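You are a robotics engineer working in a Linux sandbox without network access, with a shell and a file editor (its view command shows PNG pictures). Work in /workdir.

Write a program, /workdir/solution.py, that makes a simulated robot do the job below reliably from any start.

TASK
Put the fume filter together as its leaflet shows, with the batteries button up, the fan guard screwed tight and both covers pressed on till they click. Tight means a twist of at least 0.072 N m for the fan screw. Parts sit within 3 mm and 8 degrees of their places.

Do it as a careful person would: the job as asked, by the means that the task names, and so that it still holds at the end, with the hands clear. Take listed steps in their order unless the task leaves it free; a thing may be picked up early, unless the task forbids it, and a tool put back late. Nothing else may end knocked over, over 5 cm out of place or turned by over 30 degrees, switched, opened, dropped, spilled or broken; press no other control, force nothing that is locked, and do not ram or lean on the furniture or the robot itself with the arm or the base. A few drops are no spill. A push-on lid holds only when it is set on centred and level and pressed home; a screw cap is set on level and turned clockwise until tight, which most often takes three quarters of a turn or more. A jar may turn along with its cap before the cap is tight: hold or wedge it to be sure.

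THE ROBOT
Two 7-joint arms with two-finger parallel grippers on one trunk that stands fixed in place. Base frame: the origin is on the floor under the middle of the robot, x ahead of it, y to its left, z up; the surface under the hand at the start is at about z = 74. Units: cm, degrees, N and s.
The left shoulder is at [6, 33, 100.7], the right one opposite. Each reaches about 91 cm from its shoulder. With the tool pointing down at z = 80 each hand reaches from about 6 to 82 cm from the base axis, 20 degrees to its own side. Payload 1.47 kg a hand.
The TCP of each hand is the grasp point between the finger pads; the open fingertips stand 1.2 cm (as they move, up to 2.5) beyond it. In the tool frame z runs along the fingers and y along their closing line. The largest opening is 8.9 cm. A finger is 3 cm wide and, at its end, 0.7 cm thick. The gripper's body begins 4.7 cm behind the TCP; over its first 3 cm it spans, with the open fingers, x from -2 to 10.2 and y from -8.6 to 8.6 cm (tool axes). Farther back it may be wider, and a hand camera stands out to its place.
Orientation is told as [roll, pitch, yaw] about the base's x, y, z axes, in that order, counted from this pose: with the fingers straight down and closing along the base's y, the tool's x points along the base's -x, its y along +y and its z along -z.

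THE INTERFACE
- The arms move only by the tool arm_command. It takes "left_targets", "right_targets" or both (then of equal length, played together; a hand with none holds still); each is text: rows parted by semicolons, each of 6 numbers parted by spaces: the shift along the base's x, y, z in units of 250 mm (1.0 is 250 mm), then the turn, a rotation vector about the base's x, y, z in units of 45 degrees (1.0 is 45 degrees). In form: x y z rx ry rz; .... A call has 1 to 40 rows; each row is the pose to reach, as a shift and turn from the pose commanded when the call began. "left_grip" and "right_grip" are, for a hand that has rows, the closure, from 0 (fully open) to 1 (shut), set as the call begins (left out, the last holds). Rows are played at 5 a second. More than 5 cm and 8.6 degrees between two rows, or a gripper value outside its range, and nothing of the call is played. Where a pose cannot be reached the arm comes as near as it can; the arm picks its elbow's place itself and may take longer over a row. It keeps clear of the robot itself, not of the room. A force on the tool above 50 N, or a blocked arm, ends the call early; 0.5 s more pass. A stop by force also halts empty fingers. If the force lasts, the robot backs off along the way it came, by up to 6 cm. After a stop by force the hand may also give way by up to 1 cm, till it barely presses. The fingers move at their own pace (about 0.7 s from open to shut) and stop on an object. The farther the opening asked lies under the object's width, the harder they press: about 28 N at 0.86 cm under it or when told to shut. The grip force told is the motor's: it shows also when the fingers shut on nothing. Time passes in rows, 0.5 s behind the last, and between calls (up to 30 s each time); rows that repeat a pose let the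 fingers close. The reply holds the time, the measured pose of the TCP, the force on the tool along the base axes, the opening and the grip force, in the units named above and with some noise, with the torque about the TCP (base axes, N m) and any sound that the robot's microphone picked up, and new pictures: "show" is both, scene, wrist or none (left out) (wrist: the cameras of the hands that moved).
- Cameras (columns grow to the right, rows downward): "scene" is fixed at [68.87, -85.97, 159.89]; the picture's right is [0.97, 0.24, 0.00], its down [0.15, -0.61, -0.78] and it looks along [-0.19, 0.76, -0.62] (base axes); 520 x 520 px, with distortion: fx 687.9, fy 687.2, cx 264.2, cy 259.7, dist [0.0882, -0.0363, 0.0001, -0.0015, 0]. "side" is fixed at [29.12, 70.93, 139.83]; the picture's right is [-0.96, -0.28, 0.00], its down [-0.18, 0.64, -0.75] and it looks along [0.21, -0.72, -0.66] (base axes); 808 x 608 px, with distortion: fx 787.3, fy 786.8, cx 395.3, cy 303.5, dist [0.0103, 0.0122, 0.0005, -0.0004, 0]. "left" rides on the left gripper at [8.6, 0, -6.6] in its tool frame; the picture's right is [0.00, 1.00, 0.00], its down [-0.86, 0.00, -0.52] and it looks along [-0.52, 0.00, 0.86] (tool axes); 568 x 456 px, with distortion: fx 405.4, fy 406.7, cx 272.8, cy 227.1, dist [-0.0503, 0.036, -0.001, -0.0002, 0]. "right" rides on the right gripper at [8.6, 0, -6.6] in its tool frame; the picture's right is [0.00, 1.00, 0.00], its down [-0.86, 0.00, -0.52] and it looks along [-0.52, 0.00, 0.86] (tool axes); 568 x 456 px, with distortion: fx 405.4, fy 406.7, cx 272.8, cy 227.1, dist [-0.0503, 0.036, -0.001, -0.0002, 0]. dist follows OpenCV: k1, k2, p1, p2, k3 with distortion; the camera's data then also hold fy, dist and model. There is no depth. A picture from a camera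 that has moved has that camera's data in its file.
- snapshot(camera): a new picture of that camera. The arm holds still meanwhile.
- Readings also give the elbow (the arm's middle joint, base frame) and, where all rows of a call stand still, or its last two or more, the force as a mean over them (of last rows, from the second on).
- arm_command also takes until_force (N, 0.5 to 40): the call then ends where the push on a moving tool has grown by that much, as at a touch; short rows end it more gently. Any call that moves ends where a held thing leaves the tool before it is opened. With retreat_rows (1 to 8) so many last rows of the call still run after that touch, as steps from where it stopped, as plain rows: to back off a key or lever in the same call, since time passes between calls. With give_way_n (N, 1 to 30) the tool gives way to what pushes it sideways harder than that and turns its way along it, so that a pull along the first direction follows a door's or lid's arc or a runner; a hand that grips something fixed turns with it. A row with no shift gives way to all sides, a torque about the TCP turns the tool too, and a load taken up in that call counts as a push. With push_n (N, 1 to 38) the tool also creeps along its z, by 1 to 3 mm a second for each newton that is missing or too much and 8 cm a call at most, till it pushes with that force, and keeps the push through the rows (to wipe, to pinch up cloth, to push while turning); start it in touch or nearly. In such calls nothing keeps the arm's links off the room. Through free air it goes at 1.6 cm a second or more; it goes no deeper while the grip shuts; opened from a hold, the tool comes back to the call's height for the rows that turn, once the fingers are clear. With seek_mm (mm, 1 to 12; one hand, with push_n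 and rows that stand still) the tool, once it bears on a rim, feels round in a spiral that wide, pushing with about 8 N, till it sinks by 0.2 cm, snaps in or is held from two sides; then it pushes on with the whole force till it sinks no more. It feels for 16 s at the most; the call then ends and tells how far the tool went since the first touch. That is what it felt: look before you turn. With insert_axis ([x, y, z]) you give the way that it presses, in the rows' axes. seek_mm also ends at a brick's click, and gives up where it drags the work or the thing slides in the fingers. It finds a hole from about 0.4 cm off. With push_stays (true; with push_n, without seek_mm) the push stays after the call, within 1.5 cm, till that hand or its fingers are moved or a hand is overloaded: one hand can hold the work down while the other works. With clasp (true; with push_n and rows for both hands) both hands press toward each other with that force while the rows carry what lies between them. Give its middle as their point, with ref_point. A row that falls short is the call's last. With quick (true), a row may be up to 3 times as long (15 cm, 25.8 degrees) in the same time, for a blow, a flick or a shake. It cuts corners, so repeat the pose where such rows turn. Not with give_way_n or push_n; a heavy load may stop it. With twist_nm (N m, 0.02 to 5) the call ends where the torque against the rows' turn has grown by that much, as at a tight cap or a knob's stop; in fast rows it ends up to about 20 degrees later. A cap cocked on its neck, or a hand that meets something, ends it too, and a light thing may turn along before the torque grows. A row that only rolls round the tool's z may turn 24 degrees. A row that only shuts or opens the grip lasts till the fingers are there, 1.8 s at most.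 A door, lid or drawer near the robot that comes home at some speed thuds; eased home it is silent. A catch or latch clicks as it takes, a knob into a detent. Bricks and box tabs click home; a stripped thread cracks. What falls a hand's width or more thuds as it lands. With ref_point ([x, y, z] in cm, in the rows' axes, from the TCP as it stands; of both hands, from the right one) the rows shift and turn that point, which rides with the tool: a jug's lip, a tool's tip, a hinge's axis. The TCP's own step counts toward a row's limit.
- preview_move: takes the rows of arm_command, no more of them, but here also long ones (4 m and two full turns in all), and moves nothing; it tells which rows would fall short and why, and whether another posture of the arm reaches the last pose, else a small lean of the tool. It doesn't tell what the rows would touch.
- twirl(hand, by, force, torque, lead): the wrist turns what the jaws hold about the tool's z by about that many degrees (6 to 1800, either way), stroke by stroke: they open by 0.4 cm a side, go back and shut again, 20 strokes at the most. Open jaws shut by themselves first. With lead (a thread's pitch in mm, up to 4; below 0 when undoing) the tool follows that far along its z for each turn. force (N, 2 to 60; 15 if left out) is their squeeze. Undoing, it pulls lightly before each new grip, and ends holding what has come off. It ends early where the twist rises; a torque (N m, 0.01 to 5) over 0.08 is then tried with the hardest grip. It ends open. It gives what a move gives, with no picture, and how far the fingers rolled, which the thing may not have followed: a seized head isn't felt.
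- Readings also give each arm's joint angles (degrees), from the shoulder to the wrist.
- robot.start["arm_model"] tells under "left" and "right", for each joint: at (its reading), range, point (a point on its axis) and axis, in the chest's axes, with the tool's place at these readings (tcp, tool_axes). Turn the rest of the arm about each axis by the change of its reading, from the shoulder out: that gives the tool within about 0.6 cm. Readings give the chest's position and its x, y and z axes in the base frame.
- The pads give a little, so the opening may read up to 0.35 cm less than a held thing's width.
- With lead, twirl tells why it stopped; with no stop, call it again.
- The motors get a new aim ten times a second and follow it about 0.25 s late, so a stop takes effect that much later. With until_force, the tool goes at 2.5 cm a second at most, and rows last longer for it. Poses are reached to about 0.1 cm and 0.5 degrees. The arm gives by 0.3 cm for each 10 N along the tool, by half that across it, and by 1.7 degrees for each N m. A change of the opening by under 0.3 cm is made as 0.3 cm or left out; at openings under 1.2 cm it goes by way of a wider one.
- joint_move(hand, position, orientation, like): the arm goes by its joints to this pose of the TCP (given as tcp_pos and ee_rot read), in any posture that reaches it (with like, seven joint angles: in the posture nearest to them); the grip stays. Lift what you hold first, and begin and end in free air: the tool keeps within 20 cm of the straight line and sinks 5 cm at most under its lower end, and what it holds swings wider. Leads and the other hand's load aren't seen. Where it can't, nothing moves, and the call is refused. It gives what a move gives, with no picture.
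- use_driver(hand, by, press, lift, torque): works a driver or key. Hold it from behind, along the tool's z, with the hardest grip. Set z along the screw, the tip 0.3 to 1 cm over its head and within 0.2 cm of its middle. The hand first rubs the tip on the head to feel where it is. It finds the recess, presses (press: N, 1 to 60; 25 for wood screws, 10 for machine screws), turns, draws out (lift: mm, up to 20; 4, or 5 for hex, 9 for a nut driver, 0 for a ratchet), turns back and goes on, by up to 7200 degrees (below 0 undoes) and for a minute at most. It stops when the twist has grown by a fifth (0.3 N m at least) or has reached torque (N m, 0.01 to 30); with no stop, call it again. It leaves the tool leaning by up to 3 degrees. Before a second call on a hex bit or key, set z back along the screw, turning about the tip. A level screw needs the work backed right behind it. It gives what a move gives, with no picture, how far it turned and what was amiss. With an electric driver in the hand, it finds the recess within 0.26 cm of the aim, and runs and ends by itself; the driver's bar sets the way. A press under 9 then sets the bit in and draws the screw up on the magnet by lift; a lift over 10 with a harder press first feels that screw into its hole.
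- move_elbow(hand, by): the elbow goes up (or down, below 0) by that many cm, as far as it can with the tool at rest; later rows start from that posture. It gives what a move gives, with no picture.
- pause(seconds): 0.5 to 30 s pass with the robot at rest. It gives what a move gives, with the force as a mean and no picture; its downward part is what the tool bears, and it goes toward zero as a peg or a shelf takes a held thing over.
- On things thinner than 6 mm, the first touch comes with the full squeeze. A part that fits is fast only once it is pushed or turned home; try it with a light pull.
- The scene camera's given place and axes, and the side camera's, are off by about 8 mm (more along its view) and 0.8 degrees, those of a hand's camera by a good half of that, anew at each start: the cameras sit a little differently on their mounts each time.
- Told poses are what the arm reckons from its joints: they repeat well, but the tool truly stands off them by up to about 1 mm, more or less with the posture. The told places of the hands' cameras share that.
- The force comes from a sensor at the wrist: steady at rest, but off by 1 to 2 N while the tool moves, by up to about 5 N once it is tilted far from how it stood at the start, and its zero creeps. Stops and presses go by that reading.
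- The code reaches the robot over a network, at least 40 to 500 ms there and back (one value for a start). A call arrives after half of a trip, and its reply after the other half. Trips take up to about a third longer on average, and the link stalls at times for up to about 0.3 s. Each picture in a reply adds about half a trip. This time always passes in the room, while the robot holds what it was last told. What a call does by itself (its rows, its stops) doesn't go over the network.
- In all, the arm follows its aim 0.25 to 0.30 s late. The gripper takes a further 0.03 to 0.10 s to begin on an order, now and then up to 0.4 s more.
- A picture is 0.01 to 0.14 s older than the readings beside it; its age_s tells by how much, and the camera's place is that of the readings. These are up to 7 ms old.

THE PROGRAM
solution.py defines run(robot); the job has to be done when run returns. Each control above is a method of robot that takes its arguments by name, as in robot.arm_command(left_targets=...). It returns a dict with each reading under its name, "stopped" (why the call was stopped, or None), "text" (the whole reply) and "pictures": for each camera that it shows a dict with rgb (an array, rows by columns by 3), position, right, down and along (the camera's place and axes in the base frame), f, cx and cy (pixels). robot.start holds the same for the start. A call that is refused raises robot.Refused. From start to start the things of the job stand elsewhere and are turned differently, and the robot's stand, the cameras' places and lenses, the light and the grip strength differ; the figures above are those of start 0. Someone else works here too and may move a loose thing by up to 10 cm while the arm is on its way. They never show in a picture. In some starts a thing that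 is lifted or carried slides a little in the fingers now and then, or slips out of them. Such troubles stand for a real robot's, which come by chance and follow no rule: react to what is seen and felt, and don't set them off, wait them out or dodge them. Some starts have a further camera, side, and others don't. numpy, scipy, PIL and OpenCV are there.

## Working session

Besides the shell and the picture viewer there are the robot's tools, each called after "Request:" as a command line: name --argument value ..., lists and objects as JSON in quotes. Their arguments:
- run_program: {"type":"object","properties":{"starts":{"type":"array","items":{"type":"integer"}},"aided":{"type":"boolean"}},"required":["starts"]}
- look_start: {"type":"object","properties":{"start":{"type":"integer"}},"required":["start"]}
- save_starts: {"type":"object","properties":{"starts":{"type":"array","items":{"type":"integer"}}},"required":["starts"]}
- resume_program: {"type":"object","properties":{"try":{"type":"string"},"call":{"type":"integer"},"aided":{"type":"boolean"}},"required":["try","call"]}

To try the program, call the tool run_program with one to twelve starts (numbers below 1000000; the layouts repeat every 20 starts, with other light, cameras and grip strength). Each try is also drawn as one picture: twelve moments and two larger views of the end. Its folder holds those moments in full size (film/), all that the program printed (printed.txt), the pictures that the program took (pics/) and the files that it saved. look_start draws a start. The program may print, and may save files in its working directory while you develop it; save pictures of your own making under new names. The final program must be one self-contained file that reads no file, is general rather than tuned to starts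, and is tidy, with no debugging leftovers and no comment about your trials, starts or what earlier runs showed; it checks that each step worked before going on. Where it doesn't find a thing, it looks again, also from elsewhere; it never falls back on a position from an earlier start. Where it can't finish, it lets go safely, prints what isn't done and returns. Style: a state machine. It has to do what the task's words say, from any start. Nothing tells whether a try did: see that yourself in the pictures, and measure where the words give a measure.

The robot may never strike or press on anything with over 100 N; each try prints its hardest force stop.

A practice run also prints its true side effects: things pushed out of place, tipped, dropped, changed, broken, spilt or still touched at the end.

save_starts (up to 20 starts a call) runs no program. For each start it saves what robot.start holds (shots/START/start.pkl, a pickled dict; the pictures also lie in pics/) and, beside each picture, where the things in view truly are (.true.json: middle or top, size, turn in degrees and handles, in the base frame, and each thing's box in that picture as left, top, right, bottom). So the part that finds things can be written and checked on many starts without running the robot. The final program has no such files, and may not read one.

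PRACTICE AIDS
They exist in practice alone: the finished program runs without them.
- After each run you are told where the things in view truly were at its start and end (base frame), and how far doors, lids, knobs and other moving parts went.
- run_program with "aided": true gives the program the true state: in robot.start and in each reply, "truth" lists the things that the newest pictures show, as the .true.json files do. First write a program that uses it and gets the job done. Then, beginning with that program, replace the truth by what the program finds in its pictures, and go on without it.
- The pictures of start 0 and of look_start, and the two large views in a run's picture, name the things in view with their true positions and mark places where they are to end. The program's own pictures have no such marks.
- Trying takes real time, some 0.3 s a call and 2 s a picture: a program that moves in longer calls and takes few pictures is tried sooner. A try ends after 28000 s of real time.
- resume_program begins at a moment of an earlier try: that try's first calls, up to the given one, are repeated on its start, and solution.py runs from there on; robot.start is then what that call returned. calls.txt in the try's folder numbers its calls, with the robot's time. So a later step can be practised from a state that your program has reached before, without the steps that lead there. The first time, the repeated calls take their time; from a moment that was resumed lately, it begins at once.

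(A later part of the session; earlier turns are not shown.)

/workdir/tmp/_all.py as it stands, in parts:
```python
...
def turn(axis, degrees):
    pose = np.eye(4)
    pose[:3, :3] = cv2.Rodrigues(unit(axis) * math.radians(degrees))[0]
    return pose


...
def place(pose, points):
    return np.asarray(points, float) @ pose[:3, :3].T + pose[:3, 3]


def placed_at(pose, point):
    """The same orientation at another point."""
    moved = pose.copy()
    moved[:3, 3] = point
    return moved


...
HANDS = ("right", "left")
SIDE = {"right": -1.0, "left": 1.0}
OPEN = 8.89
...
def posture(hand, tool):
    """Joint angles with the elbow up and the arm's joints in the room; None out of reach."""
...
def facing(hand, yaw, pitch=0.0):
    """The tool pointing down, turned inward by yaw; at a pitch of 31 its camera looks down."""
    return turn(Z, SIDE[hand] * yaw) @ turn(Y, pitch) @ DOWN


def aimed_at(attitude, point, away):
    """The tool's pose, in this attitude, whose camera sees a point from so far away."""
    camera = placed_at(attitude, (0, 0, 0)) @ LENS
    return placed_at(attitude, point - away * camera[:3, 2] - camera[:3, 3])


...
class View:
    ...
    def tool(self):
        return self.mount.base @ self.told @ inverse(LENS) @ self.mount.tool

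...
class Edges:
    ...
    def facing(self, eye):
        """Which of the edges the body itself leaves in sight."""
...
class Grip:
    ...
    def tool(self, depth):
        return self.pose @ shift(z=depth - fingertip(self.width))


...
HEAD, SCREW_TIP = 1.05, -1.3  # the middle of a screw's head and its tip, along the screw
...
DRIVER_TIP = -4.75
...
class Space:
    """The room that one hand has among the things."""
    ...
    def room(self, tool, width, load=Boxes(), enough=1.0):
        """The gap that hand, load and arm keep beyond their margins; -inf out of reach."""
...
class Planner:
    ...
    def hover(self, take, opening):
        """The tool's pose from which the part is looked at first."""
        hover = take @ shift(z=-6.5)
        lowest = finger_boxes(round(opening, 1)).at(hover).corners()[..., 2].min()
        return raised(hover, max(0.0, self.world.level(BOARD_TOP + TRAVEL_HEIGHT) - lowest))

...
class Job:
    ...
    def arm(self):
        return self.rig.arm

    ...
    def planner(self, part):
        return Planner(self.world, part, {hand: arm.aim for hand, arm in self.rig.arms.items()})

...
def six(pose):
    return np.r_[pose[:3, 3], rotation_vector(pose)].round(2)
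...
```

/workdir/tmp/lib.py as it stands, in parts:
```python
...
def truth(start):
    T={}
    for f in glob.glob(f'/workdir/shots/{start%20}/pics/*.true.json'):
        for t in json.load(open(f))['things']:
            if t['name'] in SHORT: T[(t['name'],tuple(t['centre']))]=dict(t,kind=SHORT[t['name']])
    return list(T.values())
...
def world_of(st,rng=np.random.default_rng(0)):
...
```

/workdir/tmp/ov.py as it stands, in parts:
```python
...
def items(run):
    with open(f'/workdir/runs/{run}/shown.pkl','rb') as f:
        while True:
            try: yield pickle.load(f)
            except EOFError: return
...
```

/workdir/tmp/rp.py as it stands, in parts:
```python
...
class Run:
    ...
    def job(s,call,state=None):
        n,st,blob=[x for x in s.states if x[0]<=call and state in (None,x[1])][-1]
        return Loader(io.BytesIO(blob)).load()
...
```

View /workdir/tmp/m.png

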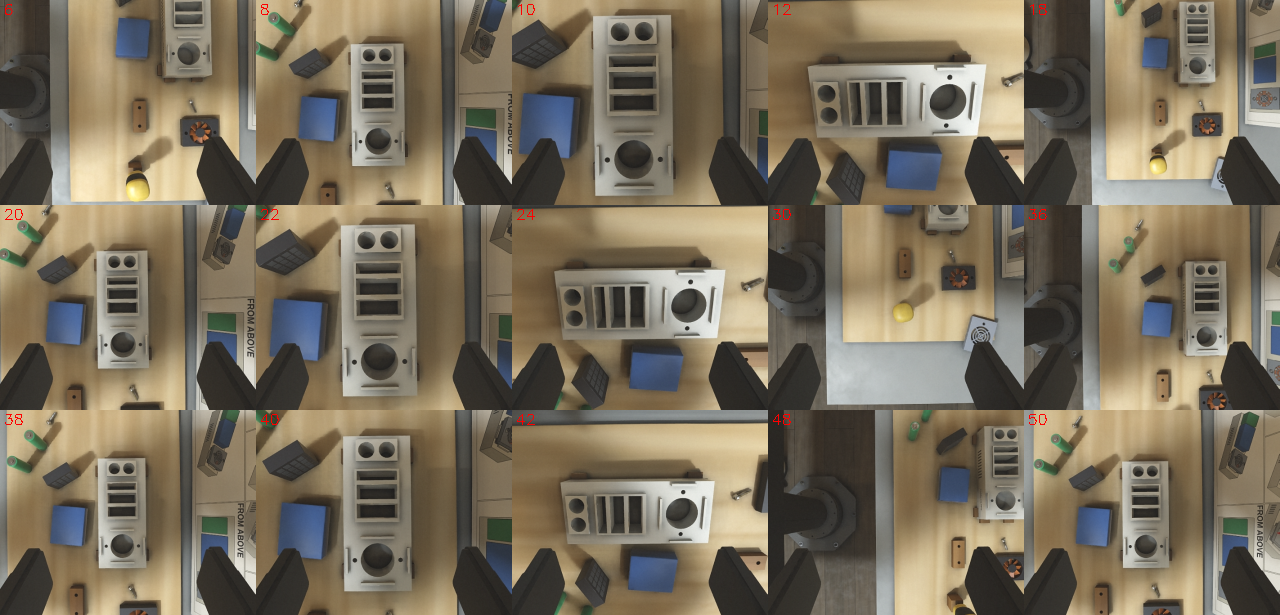

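```bash
cd /workdir/tmp; cat > t_r.py <<'E'
from rp import *
R=Run('032_start31'); job=R.job(10000,'DRIVE'); w=job.world; rig=job.rig
print(six(w.housing), rig.arm.hand, place(rig.hold,DRIVER_TIP*Z))
for st in job.loose_screws:
    head=place(st.part.pose,-SCREW_TIP*Z)
    for hand in HANDS:
        sp=Space(w,hand,rig.part); inward=np.cross(head-(6,33*SIDE[hand],0),Z); out=[]
        for h in (0,1,2,3,4.5):
            for lean in range(20):
                att=turn(inward,lean)@facing(hand,90); pose=placed_at(att,head+h*Z-att[:3,:3]@place(rig.hold,DRIVER_TIP*Z))
                if sp.room(pose,3.3)>0: break
            out.append(lean)
        print(head.round(1),hand,out)
H=[]
for st in range(20):
    T=truth(st); H.append([t for t in T if t['kind']=='H'][0]['centre'][:2])
print(H)
VIEWS=((90, 31, 28), (0, 0, 20), (90, 0, 18), (90, 31, 19), (180, 15, 20), (270, 0, 18),(0,-15,22),(135,31,20),(45,15,20),(180,35,22),(225,20,20),(90,50,20))
for st in (11,0,5,7):
    w=world_of(st); w.parts=[]
    for hand in HANDS:
        print(st,hand,[int(Space(w,hand).room(aimed_at(facing(hand,y,p),w.housing[:3,3],a),OPEN)>0.3) for y,p,a in VIEWS])
E
OMP_NUM_THREADS=1 timeout 550 python3 t_r.py; grep -A12 "== DRIVE" ../runs/032_start31/log.txt | sed -E 's/ f=\[[^]]*\]//' | cut -c1-200 | head -8
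```

```text
[ 66.5    7.55  78.53   0.11   0.05 -89.02] right [-0.017  0.     7.909]
[69.3  2.1 81.1] right [3, 3, 4, 4, 5]
[69.3  2.1 81.1] left [0, 0, 0, 1, 1]
[63.9  2.  81.1] right [0, 0, 0, 0, 0]
[63.9  2.  81.1] left [0, 0, 0, 0, 0]
[[56.5, 7.5], [61.5, 2.5], [61.5, 2.5], [56.5, -2.5], [61.5, 7.5], [61.5, 2.5], [61.5, 2.5], [56.5, -7.5], [51.5, -2.5], [51.5, 7.5], [56.5, -7.5], [66.5, 7.5], [51.5, -2.5], [56.5, 7.5], [61.5, 7.5], [61.5, 2.5], [46.5, -2.5], [51.5, 2.5], [61.5, 2.5], [61.5, 2.5]]
11 right [1, 0, 0, 1, 1, 0, 1, 1, 0, 1, 0, 1]
11 left [1, 1, 1, 1, 1, 1, 1, 1, 1, 1, 1, 1]
0 right [1, 1, 1, 1, 1, 1, 1, 0, 1, 1, 1, 1]
0 left [1, 1, 1, 1, 1, 1, 1, 0, 1, 1, 1, 1]
5 right [1, 1, 1, 1, 1, 1, 1, 0, 1, 1, 1, 1]
5 left [1, 1, 1, 1, 1, 1, 1, 1, 1, 1, 1, 1]
7 right [1, 1, 1, 1, 1, 1, 1, 0, 1, 1, 1, 1]
7 left [1, 1, 1, 1, 1, 1, 1, 0, 1, 1, 1, 1]
== DRIVE @396 screwdriver setbacks=0 cpu=44 wall=953
TROUBLE the arm finds no way
== RECOVER @396 screwdriver setbacks=1 cpu=44 wall=953
  #397 t=718.3 r arm_comma n=2 {} p=[57.12, -18.91, 89.59] r=[-0.5, -0.6, -170.9] w=3.16 j=[16, 16, 0, 109, 1, 56, 6]  
== DRIVE @397 screwdriver setbacks=1 cpu=44 wall=955
TROUBLE the arm finds no way
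== RECOVER @397 screwdriver setbacks=2 cpu=44 wall=955
== DRIVE @397 screwdriver setbacks=2 cpu=44 wall=955
```

```bash
cd /workdir; grep -n -B9 -A3 "REFUSED" runs/032_start28/log.txt | sed -E 's/ f=\[[^]]*\]//' | cut -c1-210 | head -34; cat > tmp/t_r.py <<'E'
from rp import *
R=Run('032_start28'); n=[int(l.split()[0][1:]) for l in R.lines if 'REFUSED' in l][0]
job=R.job(n,'TAKE'); t=job.transfer; pl=job.planner(job.part); hv=pl.hover(t.take,t.opening)
for p in (hv,t.take):
    a,j=posture(t.hand,p); print(t.hand,p[:3,3],'z',p[:3,2],'x',p[:3,0],a.round(),j.round(1).tolist())
print({h:a.tool[:3,3] for h,a in job.rig.arms.items()})
E
cd tmp; python3 t_r.py
```

```text
466-  #325 t=625.3 r joint_mov n=1 {} p=[39.05, -8.44, 85.06] r=[0.1, 10.2, -179.8] w=1.81 j=[30, -5, 9, 146, -11, 31, 48]  
467-  #326 look right
468-inspect screw (array([  5.99, -12.08,  -3.22,  41.54,  76.35, -46.25]), np.float64(0.74))
469-== PLAN @326 screw setbacks=0.5 cpu=62 wall=803
470-plan screw left FIT tilt 28 w 0.9 2.7 cost 1.64 [  5.99 -12.08  -3.22  41.54  76.35 -46.25] [  5.5   2.7   2.3  -0.    0.  150. ]
471-== TAKE @326 screw setbacks=0.5 cpu=62 wall=803
472-  #327 t=632.4 r joint_mov n=1 {} p=[27.95, -50.01, 105.03] r=[0.1, -0.1, -60.1] w=1.81 j=[-35, -40, -2, 138, -1, 82, -156]  
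473-  #328 t=634.4 l arm_comma n=1 {'grip': 0.696} p=[27.95, 49.85, 104.94] r=[-0.1, -0.1, 60.2] w=2.56 j=[-35, -40, -2, 138, -1, 82, -156]  
474-  #329 t=638.8 l joint_mov n=1 {} p=[30.57, 19.58, 94.95] r=[-18.5, -22.9, 142.9] w=2.56 j=[41, -17, 2, 137, -16, 84, 6]  
475:  #330 REFUSED joint_move it found no way there; nothing moved
476-TROUBLE it found no way there; nothing moved
477-== RECOVER @330 screw setbacks=1.5 cpu=63 wall=812
478-  #331 t=640.7 l arm_comma n=1 {'grip': 0.0} p=[30.57, 19.61, 94.96] r=[-18.4, -22.9, 142.9] w=8.83 j=[41, -17, 1, 137, -16, 84, 6]  
--
486-  #338 t=655.5 l joint_mov n=1 {} p=[39.36, -4.92, 85.22] r=[23.2, 8.0, 132.5] w=8.83 j=[43, 14, -3, 123, 36, 45, -35]  
487-  #339 t=658.5 l joint_mov n=1 {} p=[39.13, -8.49, 85.57] r=[0.0, 9.9, 180.0] w=8.83 j=[55, 16, -1, 118, -12, 41, 62]  
488-  #340 look left
489-inspect screw (array([  5.97, -12.06,  -3.22,  42.8 ,  75.87, -47.64]), np.float64(0.74))
490-== PLAN @340 screw setbacks=1.5 cpu=64 wall=831
491-plan screw left FIT tilt 28 w 0.9 2.7 cost 1.43 [  5.97 -12.06  -3.22  42.8   75.87 -47.64] [  5.5   2.7   2.3  -0.   -0.  -60. ]
492-== TAKE @340 screw setbacks=1.5 cpu=64 wall=832
493-  #341 t=662.0 l arm_comma n=1 {'grip': 0.696} p=[39.11, -8.49, 85.56] r=[0.0, 9.9, 179.9] w=2.75 j=[55, 16, -1, 118, -12, 41, 62]  
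494-  #342 t=663.9 l joint_mov n=1 {} p=[36.12, -10.52, 84.91] r=[-14.9, 25.5, -169.5] w=2.75 j=[65, 26, 1, 104, -32, 64, 98]  
495:  #343 REFUSED joint_move it found no way there; nothing moved
496-TROUBLE it found no way there; nothing moved
497-== RECOVER @343 screw setbacks=2.5 cpu=64 wall=835
498-  #344 t=665.8 l arm_comma n=1 {'grip': 0.0} p=[36.08, -10.52, 84.87] r=[-14.9, 25.4, -169.6] w=8.83 j=[65, 26, 1, 104, -32, 64, 98]  
--
506-  #351 t=682.4 l joint_mov n=1 {} p=[39.34, -4.86, 85.19] r=[23.5, 7.7, 132.8] w=8.83 j=[43, 14, -2, 123, 36, 45, -35]  
507-  #352 t=685.5 l joint_mov n=1 {} p=[39.13, -8.5, 85.56] r=[-0.1, 9.8, 180.0] w=8.83 j=[53, 16, 1, 118, -12, 41, 63]  
508-  #353 look left
509-inspect screw (array([  5.97, -12.05,  -3.22,  42.44,  76.01, -47.24]), np.float64(0.75))
510-== PLAN @353 screw setbacks=2.5 cpu=66 wall=854
511-plan screw left FIT tilt 28 w 0.9 2.7 cost 1.43 [  5.97 -12.05  -3.22  42.44  76.01 -47.24] [  5.5   2.7   2.3  -0.   -0.  -60. ]
left [ 33.075 -12.563  84.311] z [ 0.695  0.452 -0.559] x [0.469 0.305 0.829] [ 79.  37.   0.  98. -51.  80. 138.] [[10.1, 11.7, 121.1], [15.7, -17.7, 102.8], [15.9, -23.7, 98.1]]
left [37.595 -9.628 77.621] z [ 0.695  0.452 -0.559] x [0.469 0.305 0.829] [ 73.  42.   0. 101. -57.  72. 142.] [[12.9, 10.6, 119.1], [20.7, -15.1, 96.4], [20.4, -20.8, 91.4]]
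{'right': array([39.047, -8.433, 85.061]), 'left': array([ 28.034,  50.041, 105.053])}
```

```bash
cd /workdir; grep -h -A1 "use_drive" runs/032_start32/log.txt runs/032_start29/log.txt runs/031_start27/log.txt | grep -v "^--" | sed -E 's/ f=\[[^]]*\]//; s/ j=\[[^]]*\]//; s/\{.by.*0.11\}//' | cut -c1-330; grep -A14 "== REVIEW" runs/032_start35/log.txt | grep -v "^  #" | head; grep -v "^  #" runs/032_start35/log.txt | grep -A12 "== REVIEW" | head -16
```

```text
  #389 t=688.3 r use_drive n=1  p=[53.6, -8.33, 88.28] r=[0.2, 0.8, 66.9] w=3.31 s left its recess {'turned': 969.0}
opped: the bit has left its recess tip [5.85 1.99 1.92]
  #432 t=775.3 l use_drive n=1  p=[53.74, 2.33, 88.69] r=[-0.7, 2.1, -7.9] w=3.36  {'turned': 431.0}
 tip [5.21 2.24 2.51]
  #433 t=811.9 l use_drive n=1  p=[53.01, 2.35, 87.58] r=[-0.4, 4.8, 32.0] w=3.33 s found no recess {'turned': 503.0}
opped: the bit has found no recess tip [5.3  1.25 1.41]
  #443 t=881.7 l use_drive n=1  p=[48.74, 2.99, 88.13] r=[0.1, 11.0, -32.0] w=3.33 reely and follows no thread {'turned': 473.0}
opped: it turns freely and follows no thread tip [ 4.04 -3.56  2.83]
  #453 t=955.6 l use_drive n=1  p=[54.31, 3.06, 87.61] r=[-0.3, 9.6, -178.9] w=3.33 s found no recess 
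ped: the bit has found no recess tip [4.53 3.49 2.27]
  #463 t=1007.7 l use_drive n=1  p=[47.94, 3.33, 87.38] r=[0.2, 9.4, -2.8] w=3.33 s left its recess {'turned': 131.0}
opped: the bit has left its recess tip [ 4.07 -4.38  2.06]
  #362 t=724.9 r use_drive n=1  p=[59.03, -12.94, 89.01] r=[-0.6, 0.3, 28.6] w=3.36  {'turned': 726.0}
 tip [5.5  2.61 2.59]
  #363 t=762.3 r use_drive n=1  p=[59.12, -13.04, 88.43] r=[-0.7, 0.1, 97.3] w=3.36 has grown {'turned': 749.0}
rned: 749.0
  #373 t=843.0 r use_drive n=1  p=[53.64, -13.0, 88.87] r=[-0.1, 1.9, 48.9] w=3.36  {'turned': 1036.0}
 tip [ 5.52 -2.73  2.45]
  #374 t=867.2 r use_drive n=1  p=[53.62, -13.02, 88.31] r=[-0.7, 2.8, 152.5] w=3.36 has grown {'turned': 486.0}
.0]]
== REVIEW @317 screw setbacks=2.0 cpu=53 wall=672
housing [-0.03  0.06  0.   -0.    0.    0.92] 0.45 2533
seated? [-0.    0.2   0.31 -4.68 -0.3  -0.49] 0.69
housing [-0.05 -0.02  0.   -0.    0.    0.05] 0.53 1992
seated? [ 0.04  0.12  0.32 -2.82  2.24  0.4 ] 0.18
== SURVEY @326 fan setbacks=2.0 cpu=56 wall=689
== REVIEW @317 screw setbacks=2.0 cpu=53 wall=672
housing [-0.03  0.06  0.   -0.    0.    0.92] 0.45 2533
seated? [-0.    0.2   0.31 -4.68 -0.3  -0.49] 0.69
housing [-0.05 -0.02  0.   -0.    0.    0.05] 0.53 1992
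seated? [ 0.04  0.12  0.32 -2.82  2.24  0.4 ] 0.18
== SURVEY @326 fan setbacks=2.0 cpu=56 wall=689
housing [ 0.    0.01 -0.   -0.    0.    0.1 ] 0.67 2594
found fan [  7.66  11.4   -0.95 -68.34  69.1   70.96] 0.34
inspect fan (array([ 5.97,  1.53,  1.09, -0.09,  0.03, 92.17]), np.float64(0.15))
found fan [-14.88  11.5   -1.13 -68.29  67.91  68.23] 0.29
inspect fan (array([  -7.84,   11.66,   -0.21,   -1.82, -129.48, -124.02]), np.float64(0.08))
found fan [ 4.97  1.39  1.09 -0.09  0.03 89.81] 0.24
inspect fan (array([  5.58,   0.18,   1.32,  -0.8 ,   6.45, 179.46]), np.float64(0.25))
```

```bash
cd /workdir; wc -l src/*.py; ls runs | tail -5; cat src/head.py src/a_geometry.py src/b_robot_model.py
```

```text
   155 src/a_geometry.py
   102 src/b_robot_model.py
   357 src/c_vision.py
   214 src/d_things.py
   115 src/e_calibration.py
   420 src/f_search.py
   281 src/g_planning.py
   263 src/h_arm.py
    13 src/head.py
   499 src/i_job.py
  2419 total
032_start35
032_start37
032_start38
033_start30
034_start30
import contextlib
import copy
import enum
import functools
import itertools
import math
from dataclasses import dataclass, field, replace

import cv2
import numpy as np
from scipy import ndimage
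from scipy.spatial.transform import Rotation

# --------------------------------------------------------------------------- geometry
# A pose is a 4 x 4 matrix. Lengths are in cm, angles in degrees.

X, Y, Z = np.eye(3)


def unit(v):
    v = np.asarray(v, float)
    return v / np.maximum(np.linalg.norm(v, axis=-1, keepdims=True), 1e-12)


def shift(x=0.0, y=0.0, z=0.0):
    pose = np.eye(4)
    pose[:3, 3] = x, y, z
    return pose


def turn(axis, degrees):
    pose = np.eye(4)
    pose[:3, :3] = cv2.Rodrigues(unit(axis) * math.radians(degrees))[0]
    return pose


def nudge(step):
    """The pose of six numbers: a shift and a rotation vector."""
    pose = shift(*step[:3])
    pose[:3, :3] = cv2.Rodrigues(np.radians(step[3:]))[0]
    return pose


def rotation_vector(matrix):
    return Rotation.from_matrix(matrix[:3, :3]).as_rotvec(degrees=True)


def inverse(pose):
    back = np.eye(4)
    back[:3, :3] = pose[:3, :3].T
    back[:3, 3] = -pose[:3, :3].T @ pose[:3, 3]
    return back


def place(pose, points):
    return np.asarray(points, float) @ pose[:3, :3].T + pose[:3, 3]


def placed_at(pose, point):
    """The same orientation at another point."""
    moved = pose.copy()
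    moved[:3, 3] = point
    return moved


def raised(pose, height):
    return shift(z=height) @ pose


def frame(z_axis, y_hint, origin=(0, 0, 0)):
    z_axis = unit(z_axis)
    x_axis = unit(np.cross(y_hint, z_axis))
    pose = shift(*origin)
    pose[:3, :3] = np.column_stack([x_axis, np.cross(z_axis, x_axis), z_axis])
    return pose


def angle_between(a, b):
    return math.degrees(math.acos(np.clip(np.dot(unit(a), unit(b)), -1.0, 1.0)))


def distance(pose_a, pose_b):
    return float(np.linalg.norm(pose_a[:3, 3] - pose_b[:3, 3]))


def swivel(pose_a, pose_b):
    """The angle between the orientations of two poses."""
    return math.degrees(math.acos(np.clip(((pose_a[:3, :3] * pose_b[:3, :3]).sum() - 1) / 2, -1, 1)))


def compass(count):
    """Level unit vectors, evenly spread."""
    angles = np.linspace(0, 2 * np.pi, count, endpoint=False)
    return np.c_[np.cos(angles), np.sin(angles), np.zeros(count)]


DOWN = turn(Y, 180)  # the tool at roll, pitch and yaw zero
CUBE = np.array(list(itertools.product((-1.0, 1.0), repeat=3)))


class Boxes:
    """Oriented boxes: middles (n, 3), axes (n, 3, 3) as columns, half sizes (n, 3)."""

    def __init__(self, middles=(), axes=(), halves=()):
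        self.middles = np.reshape(middles, (-1, 3)).astype(float)
        self.axes = np.reshape(axes, (-1, 3, 3)).astype(float)
        self.halves = np.reshape(halves, (-1, 3)).astype(float)

    @classmethod
    def spanning(cls, *spans):
        """Boxes along the axes, each given as (x0, x1, y0, y1, z0, z1)."""
        ends = np.reshape(spans, (-1, 3, 2))
        return cls(ends.mean(2), [np.eye(3)] * len(ends), np.abs(np.diff(ends)) / 2)

    @classmethod
    def bar(cls, start, end, half_width, half_depth, side=X):
        """A box from one point to another, half_depth thick toward side."""
        axes = frame(np.subtract(end, start), side)[:3, :3]
        length = np.linalg.norm(np.subtract(end, start))
        return cls(np.add(start, end) / 2, axes, (half_width, half_depth, length / 2))

    @classmethod
    def rod(cls, radius, low, high):
        """A six-sided prism round the z axis."""
        slab = cls.spanning((-radius, radius, -0.5 * radius, 0.5 * radius, low, high))
        return slab + slab.at(turn(Z, 60)) + slab.at(turn(Z, 120))

    def __add__(self, other):
        return Boxes(np.r_[self.middles, other.middles], np.r_[self.axes, other.axes],
                     np.r_[self.halves, other.halves])

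    def at(self, pose):
        return Boxes(place(pose, self.middles), pose[:3, :3] @ self.axes, self.halves)

    def grown(self, margin):
        return Boxes(self.middles, self.axes, self.halves + margin)

    def corners(self):
        return self.middles[:, None] + (CUBE * self.halves[:, None]) @ self.axes.swapaxes(1, 2)

    def gap(self, other, far=3.0):
        """The least distance to the other boxes, up to far; below zero where they overlap."""
        apart = other.middles[None] - self.middles[:, None]
        spans = [np.abs(b.axes) @ b.halves[..., None] for b in (self, other)]
        near = (np.abs(apart) < spans[0][:, None, :, 0] + spans[1][None, :, :, 0] + far).all(2)
        mine, theirs = np.nonzero(near)
        if not len(mine):
            return far
        a, b = self.axes[mine].swapaxes(1, 2), other.axes[theirs].swapaxes(1, 2)
        crossed = unit(np.cross(a[:, :, None], b[:, None]).reshape(-1, 9, 3) + 1e-9)
        tests = np.concatenate([a, b, crossed], 1)
        gaps = (np.abs(tests @ apart[mine, theirs][..., None])
                - np.abs(tests @ self.axes[mine]) @ self.halves[mine][..., None]
                - np.abs(tests @ other.axes[theirs]) @ other.halves[theirs][..., None])
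        return min(far, float(gaps.max(1).min()))

    def hide(self, eye, points):
        """Which points lie behind or in one of the boxes, as seen from eye."""
        if not len(self.middles) or not len(points):
            return np.zeros(len(points), bool)
        origin = (eye - self.middles)[:, None] @ self.axes
        ray = (points - eye)[None] @ self.axes
        ray = np.where(np.abs(ray) < 1e-9, 1e-9, ray)
        one, two = (-self.halves[:, None] - origin) / ray, (self.halves[:, None] - origin) / ray
        enter, leave = np.minimum(one, two).max(2), np.maximum(one, two).min(2)
        return ((enter < leave) & (enter < 1) & (leave > 0)).any(0)


# --------------------------------------------------------------------------- the robot's shape

HANDS = ("right", "left")
SIDE = {"right": -1.0, "left": 1.0}
OPEN = 8.89
LENS = frame((-0.5158, 0, 0.8567), (-0.8567, 0, -0.5158), (8.6, 0, -6.6))  # camera in the tool
UPPER_ARM, FOREARM, WRIST_OFFSET, WRIST_TO_TCP = (5.25, 29.3), (-7.75, 34.25), 7.6, 24.7
JOINT_RANGE = np.array([[-170, 170], [-110, 112], [-170, 170], [32, 170],
                        [-170, 170], [14, 165], [-168, 168]])
ARM_BASES = Boxes.spanning((-2, 14, 25, 41, 60, 108), (-2, 14, -41, -25, 60, 108), (-12, 14, -45, 45, 0, 75))


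def fingertip(width):
    """How far the fingertips stand beyond the TCP at an opening."""
    return math.sqrt(5.5 ** 2 - (width / 2 - 0.9) ** 2) - 3.0


@functools.lru_cache(maxsize=256)
def finger_boxes(width):
    tip, inner = fingertip(width), width / 2
    boxes = Boxes()
    for side in (-1, 1):
        boxes += Boxes.spanning(
            (-1.55, 1.55, side * inner, side * (inner + 0.72), tip - 1.2, tip),
            (-1.6, 1.6, side * inner, side * (inner + 1.35), tip - 4.4, tip - 1.2))
    return boxes


@functools.lru_cache(maxsize=256)
def hand_boxes(width):
    """The fingers' links, the gripper's body and the camera, in the tool frame."""
    tip, inner = fingertip(width), width / 2
    boxes = Boxes()
    for side in (-1, 1):
        boxes += Boxes.bar((0, side * (inner + 0.7), tip - 3.9),
                           (0, side * (inner + 3.0), tip - 6.6), 1.0, 1.6)
    return (boxes + Boxes.bar((3, 0, -12.8), (8.5, 0, -8.8), 0.7, 0.7, Y)
            + Boxes.spanning((-2.6, 2.6, -5.4, 5.4, -7.7, -4.7), (-3.8, 3.8, -5.4, 5.4, -19, -7.7),
                             (-6.1, -3.0, -2.5, 2.5, -12.3, -7.8))
            + Boxes.spanning((-1.5, 1.5, -1.3, 1.3, -3.0, 0.0)).at(LENS))


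def posture(hand, tool):
    """Joint angles with the elbow up and the arm's joints in the room; None out of reach."""
    mirror = np.diag([1.0, -SIDE[hand], 1.0, 1.0])
    tool = mirror @ tool @ mirror
    shoulder, way = np.array([6.0, -33.0, 100.7]), tool[:3, 2]
    flange = tool[:3, 3] - WRIST_TO_TCP * way - shoulder
    upper, fore = math.hypot(*UPPER_ARM), math.hypot(*FOREARM)
    forearm = unit([flange[0], flange[1], -0.3 * np.linalg.norm(flange)])
    for _ in range(12):
        wrist = flange - WRIST_OFFSET * unit(forearm - forearm @ way * way)
        span = min(np.linalg.norm(wrist), upper + fore - 1e-6)
        bend = math.acos(max(-1.0, (span ** 2 - upper ** 2 - fore ** 2) / (2 * upper * fore)))
        swing = math.atan2(wrist[1], wrist[0])
        lean = (math.atan2(math.hypot(*wrist[:2]), wrist[2])
                - math.atan2(fore * math.sin(bend), upper + fore * math.cos(bend)))
        pitch = lean + bend - math.atan2(*FOREARM)
        out = np.array([math.cos(swing), math.sin(swing), 0.0])
        forearm = unit(0.4 * forearm + math.sin(pitch) * out + math.cos(pitch) * Z)
    swing, pitch, lift = np.degrees([swing, pitch, lean - math.atan2(*UPPER_ARM)])
    rest = (turn(Y, -pitch) @ turn(Z, -swing) @ tool @ turn(Z, 180))[:3, :3]
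    angles = np.r_[swing, lift, 0.0, pitch - lift, np.degrees(
        [math.atan2(rest[1, 2], rest[0, 2]), math.acos(min(1.0, rest[2, 2])),
         math.atan2(rest[2, 1], -rest[2, 0])])]
    if (angles < JOINT_RANGE[:, 0]).any() or (angles > JOINT_RANGE[:, 1]).any():
        return None
    elbow = upper * (math.sin(lean) * out + math.cos(lean) * Z)
    return angles, place(mirror, shoulder + np.array([elbow, wrist, flange]))


def arm_boxes(joints, tool):
    """Forearm and wrist, from the elbow, the wrist's middle and the last joint."""
    elbow, wrist, flange = joints
    across = np.cross(flange - wrist, tool[:3, 2])
    return (Boxes.bar(elbow, wrist, 5.5, 5.5, across)
            + Boxes.bar(wrist - 4.5 * unit(flange - wrist), flange, 4.8, 7.0, across)
            + Boxes.bar(flange - 4 * tool[:3, 2], flange + 7 * tool[:3, 2], 4.2, 4.2, across))


def forward(hand, angles):
    """The tool's pose and the arm's joints, as posture gives them, at these joint angles."""
    mirror = np.diag([1.0, -SIDE[hand], 1.0, 1.0])
    elbow = (shift(6, -33, 100.7) @ turn(Z, angles[0]) @ turn(Y, angles[1]) @ turn(Z, angles[2])
             @ shift(UPPER_ARM[0], 0, UPPER_ARM[1]) @ turn(Y, angles[3]))
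    wrist = elbow @ shift(FOREARM[0], 0, FOREARM[1]) @ turn(Z, angles[4]) @ turn(Y, angles[5])
    flange = wrist @ shift(x=-WRIST_OFFSET)
    tool = flange @ turn(Z, angles[6] + 180) @ shift(z=WRIST_TO_TCP)
    return mirror @ tool @ mirror, place(mirror, [p[:3, 3] for p in (elbow, wrist, flange)])


def facing(hand, yaw, pitch=0.0):
    """The tool pointing down, turned inward by yaw; at a pitch of 31 its camera looks down."""
    return turn(Z, SIDE[hand] * yaw) @ turn(Y, pitch) @ DOWN


def aimed_at(attitude, point, away):
    """The tool's pose, in this attitude, whose camera sees a point from so far away."""
    camera = placed_at(attitude, (0, 0, 0)) @ LENS
    return placed_at(attitude, point - away * camera[:3, 2] - camera[:3, 3])
```

```bash
cd /workdir; cat src/h_arm.py
```

```text
# --------------------------------------------------------------------------- moving

class Arm:
    """One arm: keeps track of the commanded pose and moves by absolute poses."""

    def __init__(self, robot, hand):
        self.robot, self.hand, self.mount = robot, hand, Mount()
        self.reading = robot.start
        self.commanded = self.told
        self.gripped = None  # the opening at which the fingers stopped on a part
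        self.sounds = ""

    def read(self, name):
        return self.reading[f"{self.hand}_{name}"]

    @property
    def told(self):
        pose = shift(*self.read("tcp_pos"))
        pose[:3, :3] = Rotation.from_euler("xyz", self.read("ee_rot"), degrees=True).as_matrix()
        return pose @ DOWN

    @property
    def tool(self):
        return self.mount.base @ self.told @ self.mount.tool

    @property
    def aim(self):
        return self.mount.base @ self.commanded @ self.mount.tool

    @property
    def width(self):
        return self.read("grip_width")

    def as_told(self, pose):
        return inverse(self.mount.base) @ pose @ inverse(self.mount.tool)

    def call(self, control, **arguments):
        self.reading = getattr(self.robot, control)(**arguments)
        self.sounds += str(self.reading.get("heard") or "")
        if self.gripped and self.width < self.gripped - 0.3:
            self.gripped, self.commanded = None, self.told
            raise Trouble("the part has left the fingers")
        return self.reading["stopped"]

    def play(self, poses, opening=None, **options):
        """Plays poses as rows. Returns why the call was stopped, or None."""
        poses = [self.as_told(pose) for pose in poses]
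        rows = [np.r_[(pose[:3, 3] - self.commanded[:3, 3]) / 25,
                      rotation_vector(pose @ inverse(self.commanded)) / 45] for pose in poses]
        options[f"{self.hand}_targets"] = ";".join(" ".join(f"{v:.6f}" for v in row) for row in rows)
        if opening is not None:
            options[f"{self.hand}_grip"] = float(np.clip(1 - opening / OPEN, 0, 1))
        stopped = self.call("arm_command", **options)
        strayed = stopped or distance(self.told, poses[-1]) > 1.5 or "push_n" in options
        self.commanded = self.told if strayed else poses[-1]
        return stopped

    def glide(self, target, step=3.0, rest=0, **options):
        """Goes straight to a pose, step cm a row, and stays there for rest rows."""
        count = math.ceil(max(distance(target, self.aim) / step, swivel(target, self.aim) / 7, 1e-6))
        return self.play(straight(self.aim, target, min(count, 40 - rest)) + [target] * rest, **options)

    def follow(self, legs):
        """Plays the legs of a route, coming to rest at each corner."""
        poses = [pose for leg in legs for pose in leg + leg[-1:]]
        for first in range(0, len(poses), 40):
            stopped = self.play(poses[first:first + 40])
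            if stopped:
                return stopped
        return None

    def steer(self, target, steps=3, **options):
        """Goes to a pose in a few calls, each making up for what the one before fell short."""
        for pose in straight(self.tool, target, steps):
            stopped = self.glide(pose @ inverse(self.tool) @ self.aim, 0.5, **options)
            if stopped:
                return stopped
        return None

    def feel(self, target, force, step=0.5):
        """Goes to a pose, or as far as a touch: a stop past which a further go does not get."""
        for go in range(4):
            before = self.tool
            if not self.glide(target, step, until_force=force):
                return False
            if go and distance(before, self.tool) < 0.1:
                break
        return True

    def press(self, pushes):
        """Presses along the tool, ever harder, till something is heard to snap. Returns whether it was."""
        for push in pushes:
            if "snap" not in self.sounds:
                self.play([self.aim] * 8, push_n=push)
        return "snap" in self.sounds

    def set_opening(self, opening):
        self.gripped = None
        self.play([self.aim], opening)

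    def swing(self, target):
        """Goes by the joints to a pose in free air. Unlike rows, this ends in the posture that was planned."""
        told = self.as_told(target)
        angles = Rotation.from_matrix((told @ inverse(DOWN))[:3, :3]).as_euler("xyz", degrees=True)
        stopped = self.call("joint_move", hand=self.hand, position=told[:3, 3].tolist(),
                            orientation=angles.tolist(), like=posture(self.hand, target)[0].tolist())
        self.commanded = self.told if stopped else told
        return stopped

    def look(self):
        return View(self.robot.snapshot(camera=self.hand)["pictures"][self.hand], self.width, self.mount)


GLANCES = ((0, 0), (90, 0), (90, 50), (180, 10), (45, 15), (135, 15), (90, 31), (0, 15), (45, -10))


def parked(hand):
    return placed_at(facing(hand, 60), (28, SIDE[hand] * 50, 105))


class Rig:
    """The two arms at the bench: one works while the other waits aside."""

    def __init__(self, robot, world):
        self.world = world
        self.arms = {hand: Arm(robot, hand) for hand in HANDS}
        self.arm = self.arms["right"]
        self.part = self.hold = None  # the part in the fingers, and its pose in the tool
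        self.hold_seen = False        # whether the last look bore that pose out

    @property
    def load(self):
        return self.part.kind.boxes.at(self.hold) if self.part else Boxes()

    @property
    def held(self):
        return self.arm.tool @ self.hold

    def use(self, hand):
        if hand != self.arm.hand:
            self.travel(parked(self.arm.hand))
            self.arm = self.arms[hand]

    def rise(self):
        """Goes straight up until the fingers and their load are over the parts."""
        lowest = (finger_boxes(round(self.arm.width, 1)) + self.load).at(self.arm.tool).corners()[..., 2].min()
        way = self.world.level(BOARD_TOP + TRAVEL_HEIGHT) - lowest
        if way > 0.1:
            self.arm.glide(raised(self.arm.aim, way), 2.0)

    def travel(self, goal):
        """Goes to a pose over the things: with a load on a straight way, else by the joints."""
        arm, space = self.arm, Space(self.world, self.arm.hand, self.part)
        legs = space.route(arm.aim, goal, arm.width, self.load)
        if legs is None and not self.part:
            self.rise()
            arm.swing(parked(arm.hand))
            legs = space.route(arm.aim, goal, arm.width)
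        if legs is None:
            raise NoWay("the arm finds no way")
        if self.part:
            stopped = arm.follow(legs)
        else:
            stopped = any(arm.swing(pose) for leg in legs for pose in space.swings(arm.aim, leg, arm.width))
        if stopped or distance(arm.tool, goal) > 0.8 or swivel(arm.tool, goal) > 3:
            raise Trouble("the arm was stopped on its way")

    def outlook(self, hand, yaw, pitch, point, away):
        """A free pose from which the hand's camera sees a point from about so far; or None."""
        space = Space(self.world, hand)
        for more in range(0, 10, 2):
            pose = aimed_at(facing(hand, yaw, pitch), point, away + more)
            lowest = (finger_boxes(OPEN) + hand_boxes(OPEN)).at(pose).corners()[..., 2].min()
            if lowest > self.world.level(BOARD_TOP + TRAVEL_HEIGHT) and space.room(pose, OPEN) > 0.6:
                return pose
        return None

    def views_from(self, hand, poses):
        self.use(hand)
        views = []
        for pose in poses:
            with contextlib.suppress(NoWay):
                self.travel(pose)
                views.append(self.arm.look())
        return views

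    def views_of(self, point, away=19):
        """Up to four views of a point from different sides, by the hand that is best placed for it."""
        poses = {hand: [self.outlook(hand, yaw, pitch, point, away) for yaw, pitch in GLANCES] for hand in HANDS}
        hand = max(HANDS, key=lambda hand: 2 * sum(pose is not None for pose in poses[hand][:4])
                   + 1.5 * (hand == self.arm.hand) + SIDE[hand] * point[1] / 20)
        return self.views_from(hand, [pose for pose in poses[hand] if pose is not None][:4])

    def grasp(self, transfer):
        """Shuts the fingers on a part and checks that they hold it as planned."""
        arm, kind, width = self.arm, transfer.part.kind, transfer.grip.width
        hold = squared(kind, inverse(arm.tool) @ transfer.pose)
        arm.set_opening(0.0 if kind in (SCREW, DRIVER) else width - 0.9)
        least = width - 0.4 if kind is not SCREW else 0.8 if transfer.grip.fits else 0.35
        if not least < arm.width < width + (0.4 if kind is not SCREW or transfer.grip.fits else 1.5):
            arm.set_opening(transfer.opening)
            raise Trouble("the fingers missed the part")
        if kind is DRIVER and (arm.width > 3.27) != (abs(hold[1, 1]) > 0.7):  # its sides look much alike
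            hold, transfer.goal = hold @ turn(Z, 90), transfer.goal @ turn(Z, 90)
        arm.gripped, self.part, self.hold = arm.width, transfer.part, hold

    def check_hold(self, views):
        """Measures how the part sits in the fingers, where it may have slid. The views show it
        before different grounds. A screw's lean cannot be told from them, so that is left as it is."""
        view, kind = views[-1], self.part.kind
        views, guess = [other.as_from(view) for other in views], view.tool @ self.hold
        pivot = view.tool @ shift(z=fingertip(self.arm.width) - 0.8)
        if kind is SCREW:
            fit = fit_pose(views, kind.edges, guess, (0.01, 0.01, 0.15, 0.1, 0.1, 0.1), NEAR[1:], pivot=guess)
            firm = slid = fit  #DEV
        else:
            twist, sags = (6, (0, 0.3, -0.2, -0.5)) if kind is DRIVER else (0.2, (0, 0.3, 0.7))
            firm = fit_pose(views, kind.edges, guess, (0.1, 0.03, 0.015, 0.2, 0.3, twist), NEAR[1:], pivot=pivot)
            slid = max((fit_pose(views, kind.edges, raised(pivot @ turn(Y, spin) @ inverse(pivot) @ guess, -sag),
                                 (0.01, 0.03, 0.3, 0.2, 5, twist), NEAR, pivot=pivot)
                        for sag in sags for spin in (0, -8, 8)), key=lambda fit: fit.share)
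            fit = slid if slid.share > firm.share + 0.15 else firm
        note("hold", kind.name, six(inverse(pivot) @ fit.pose @ inverse(guess) @ pivot), round(firm.share, 2), round(slid.share, 2), fit.count); show(view, kind.edges, fit.pose, "hold")  #DEV
        self.hold_seen = fit.share > 0.3
        if self.hold_seen:
            self.hold = inverse(view.tool) @ fit.pose

    def come_down(self, tool):
        """Brings the held part down to a pose of the tool and checks its hold. Returns the last view."""
        self.travel(raised(tool, 2.5))
        views = [self.arm.look()]
        self.arm.glide(tool, 1.0, until_force=5)
        views.append(self.arm.look())
        self.check_hold(views)
        return views[-1]

    def carrying(self, pose, over=0.0):
        """The tool's pose that has the held part so far over a pose."""
        return raised(pose, over) @ inverse(self.hold)

    def lower(self, pose, force, rim=0.0, beyond=0.3):
        """Lowers the held part to a little beyond a pose, or till it bears on something; it creeps
        past a rim that lies so far over the pose. Returns how far over the pose it ends."""
        for over, step in ((max(rim - 0.3, -beyond), 0.06), (-beyond, 0.3)):
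            way = pose[2, 3] + over - self.held[2, 3]
            if way < -0.1 and self.arm.feel(raised(self.arm.aim, way), force, step):
                break
        note("lowered", six(shift(*-pose[:3, 3]) @ self.held @ inverse(pose) @ shift(*pose[:3, 3])))  #DEV
        return self.held[2, 3] - pose[2, 3]

    def lose(self):
        """Takes note that the held part has fallen: it lies somewhere under the hand."""
        floor = self.world.floor(self.held[None, :3, 3], self.part)[0]
        self.part.pose = raised(self.held, floor + 1 - self.held[2, 3])
        self.part = self.hold = None

    def release(self):
        self.part.pose = self.held
        self.arm.set_opening(np.clip(self.arm.width + 0.8, 1.8, OPEN))
        self.part = self.hold = None
        self.arm.glide(raised(self.arm.aim, 5), 2.0)
```

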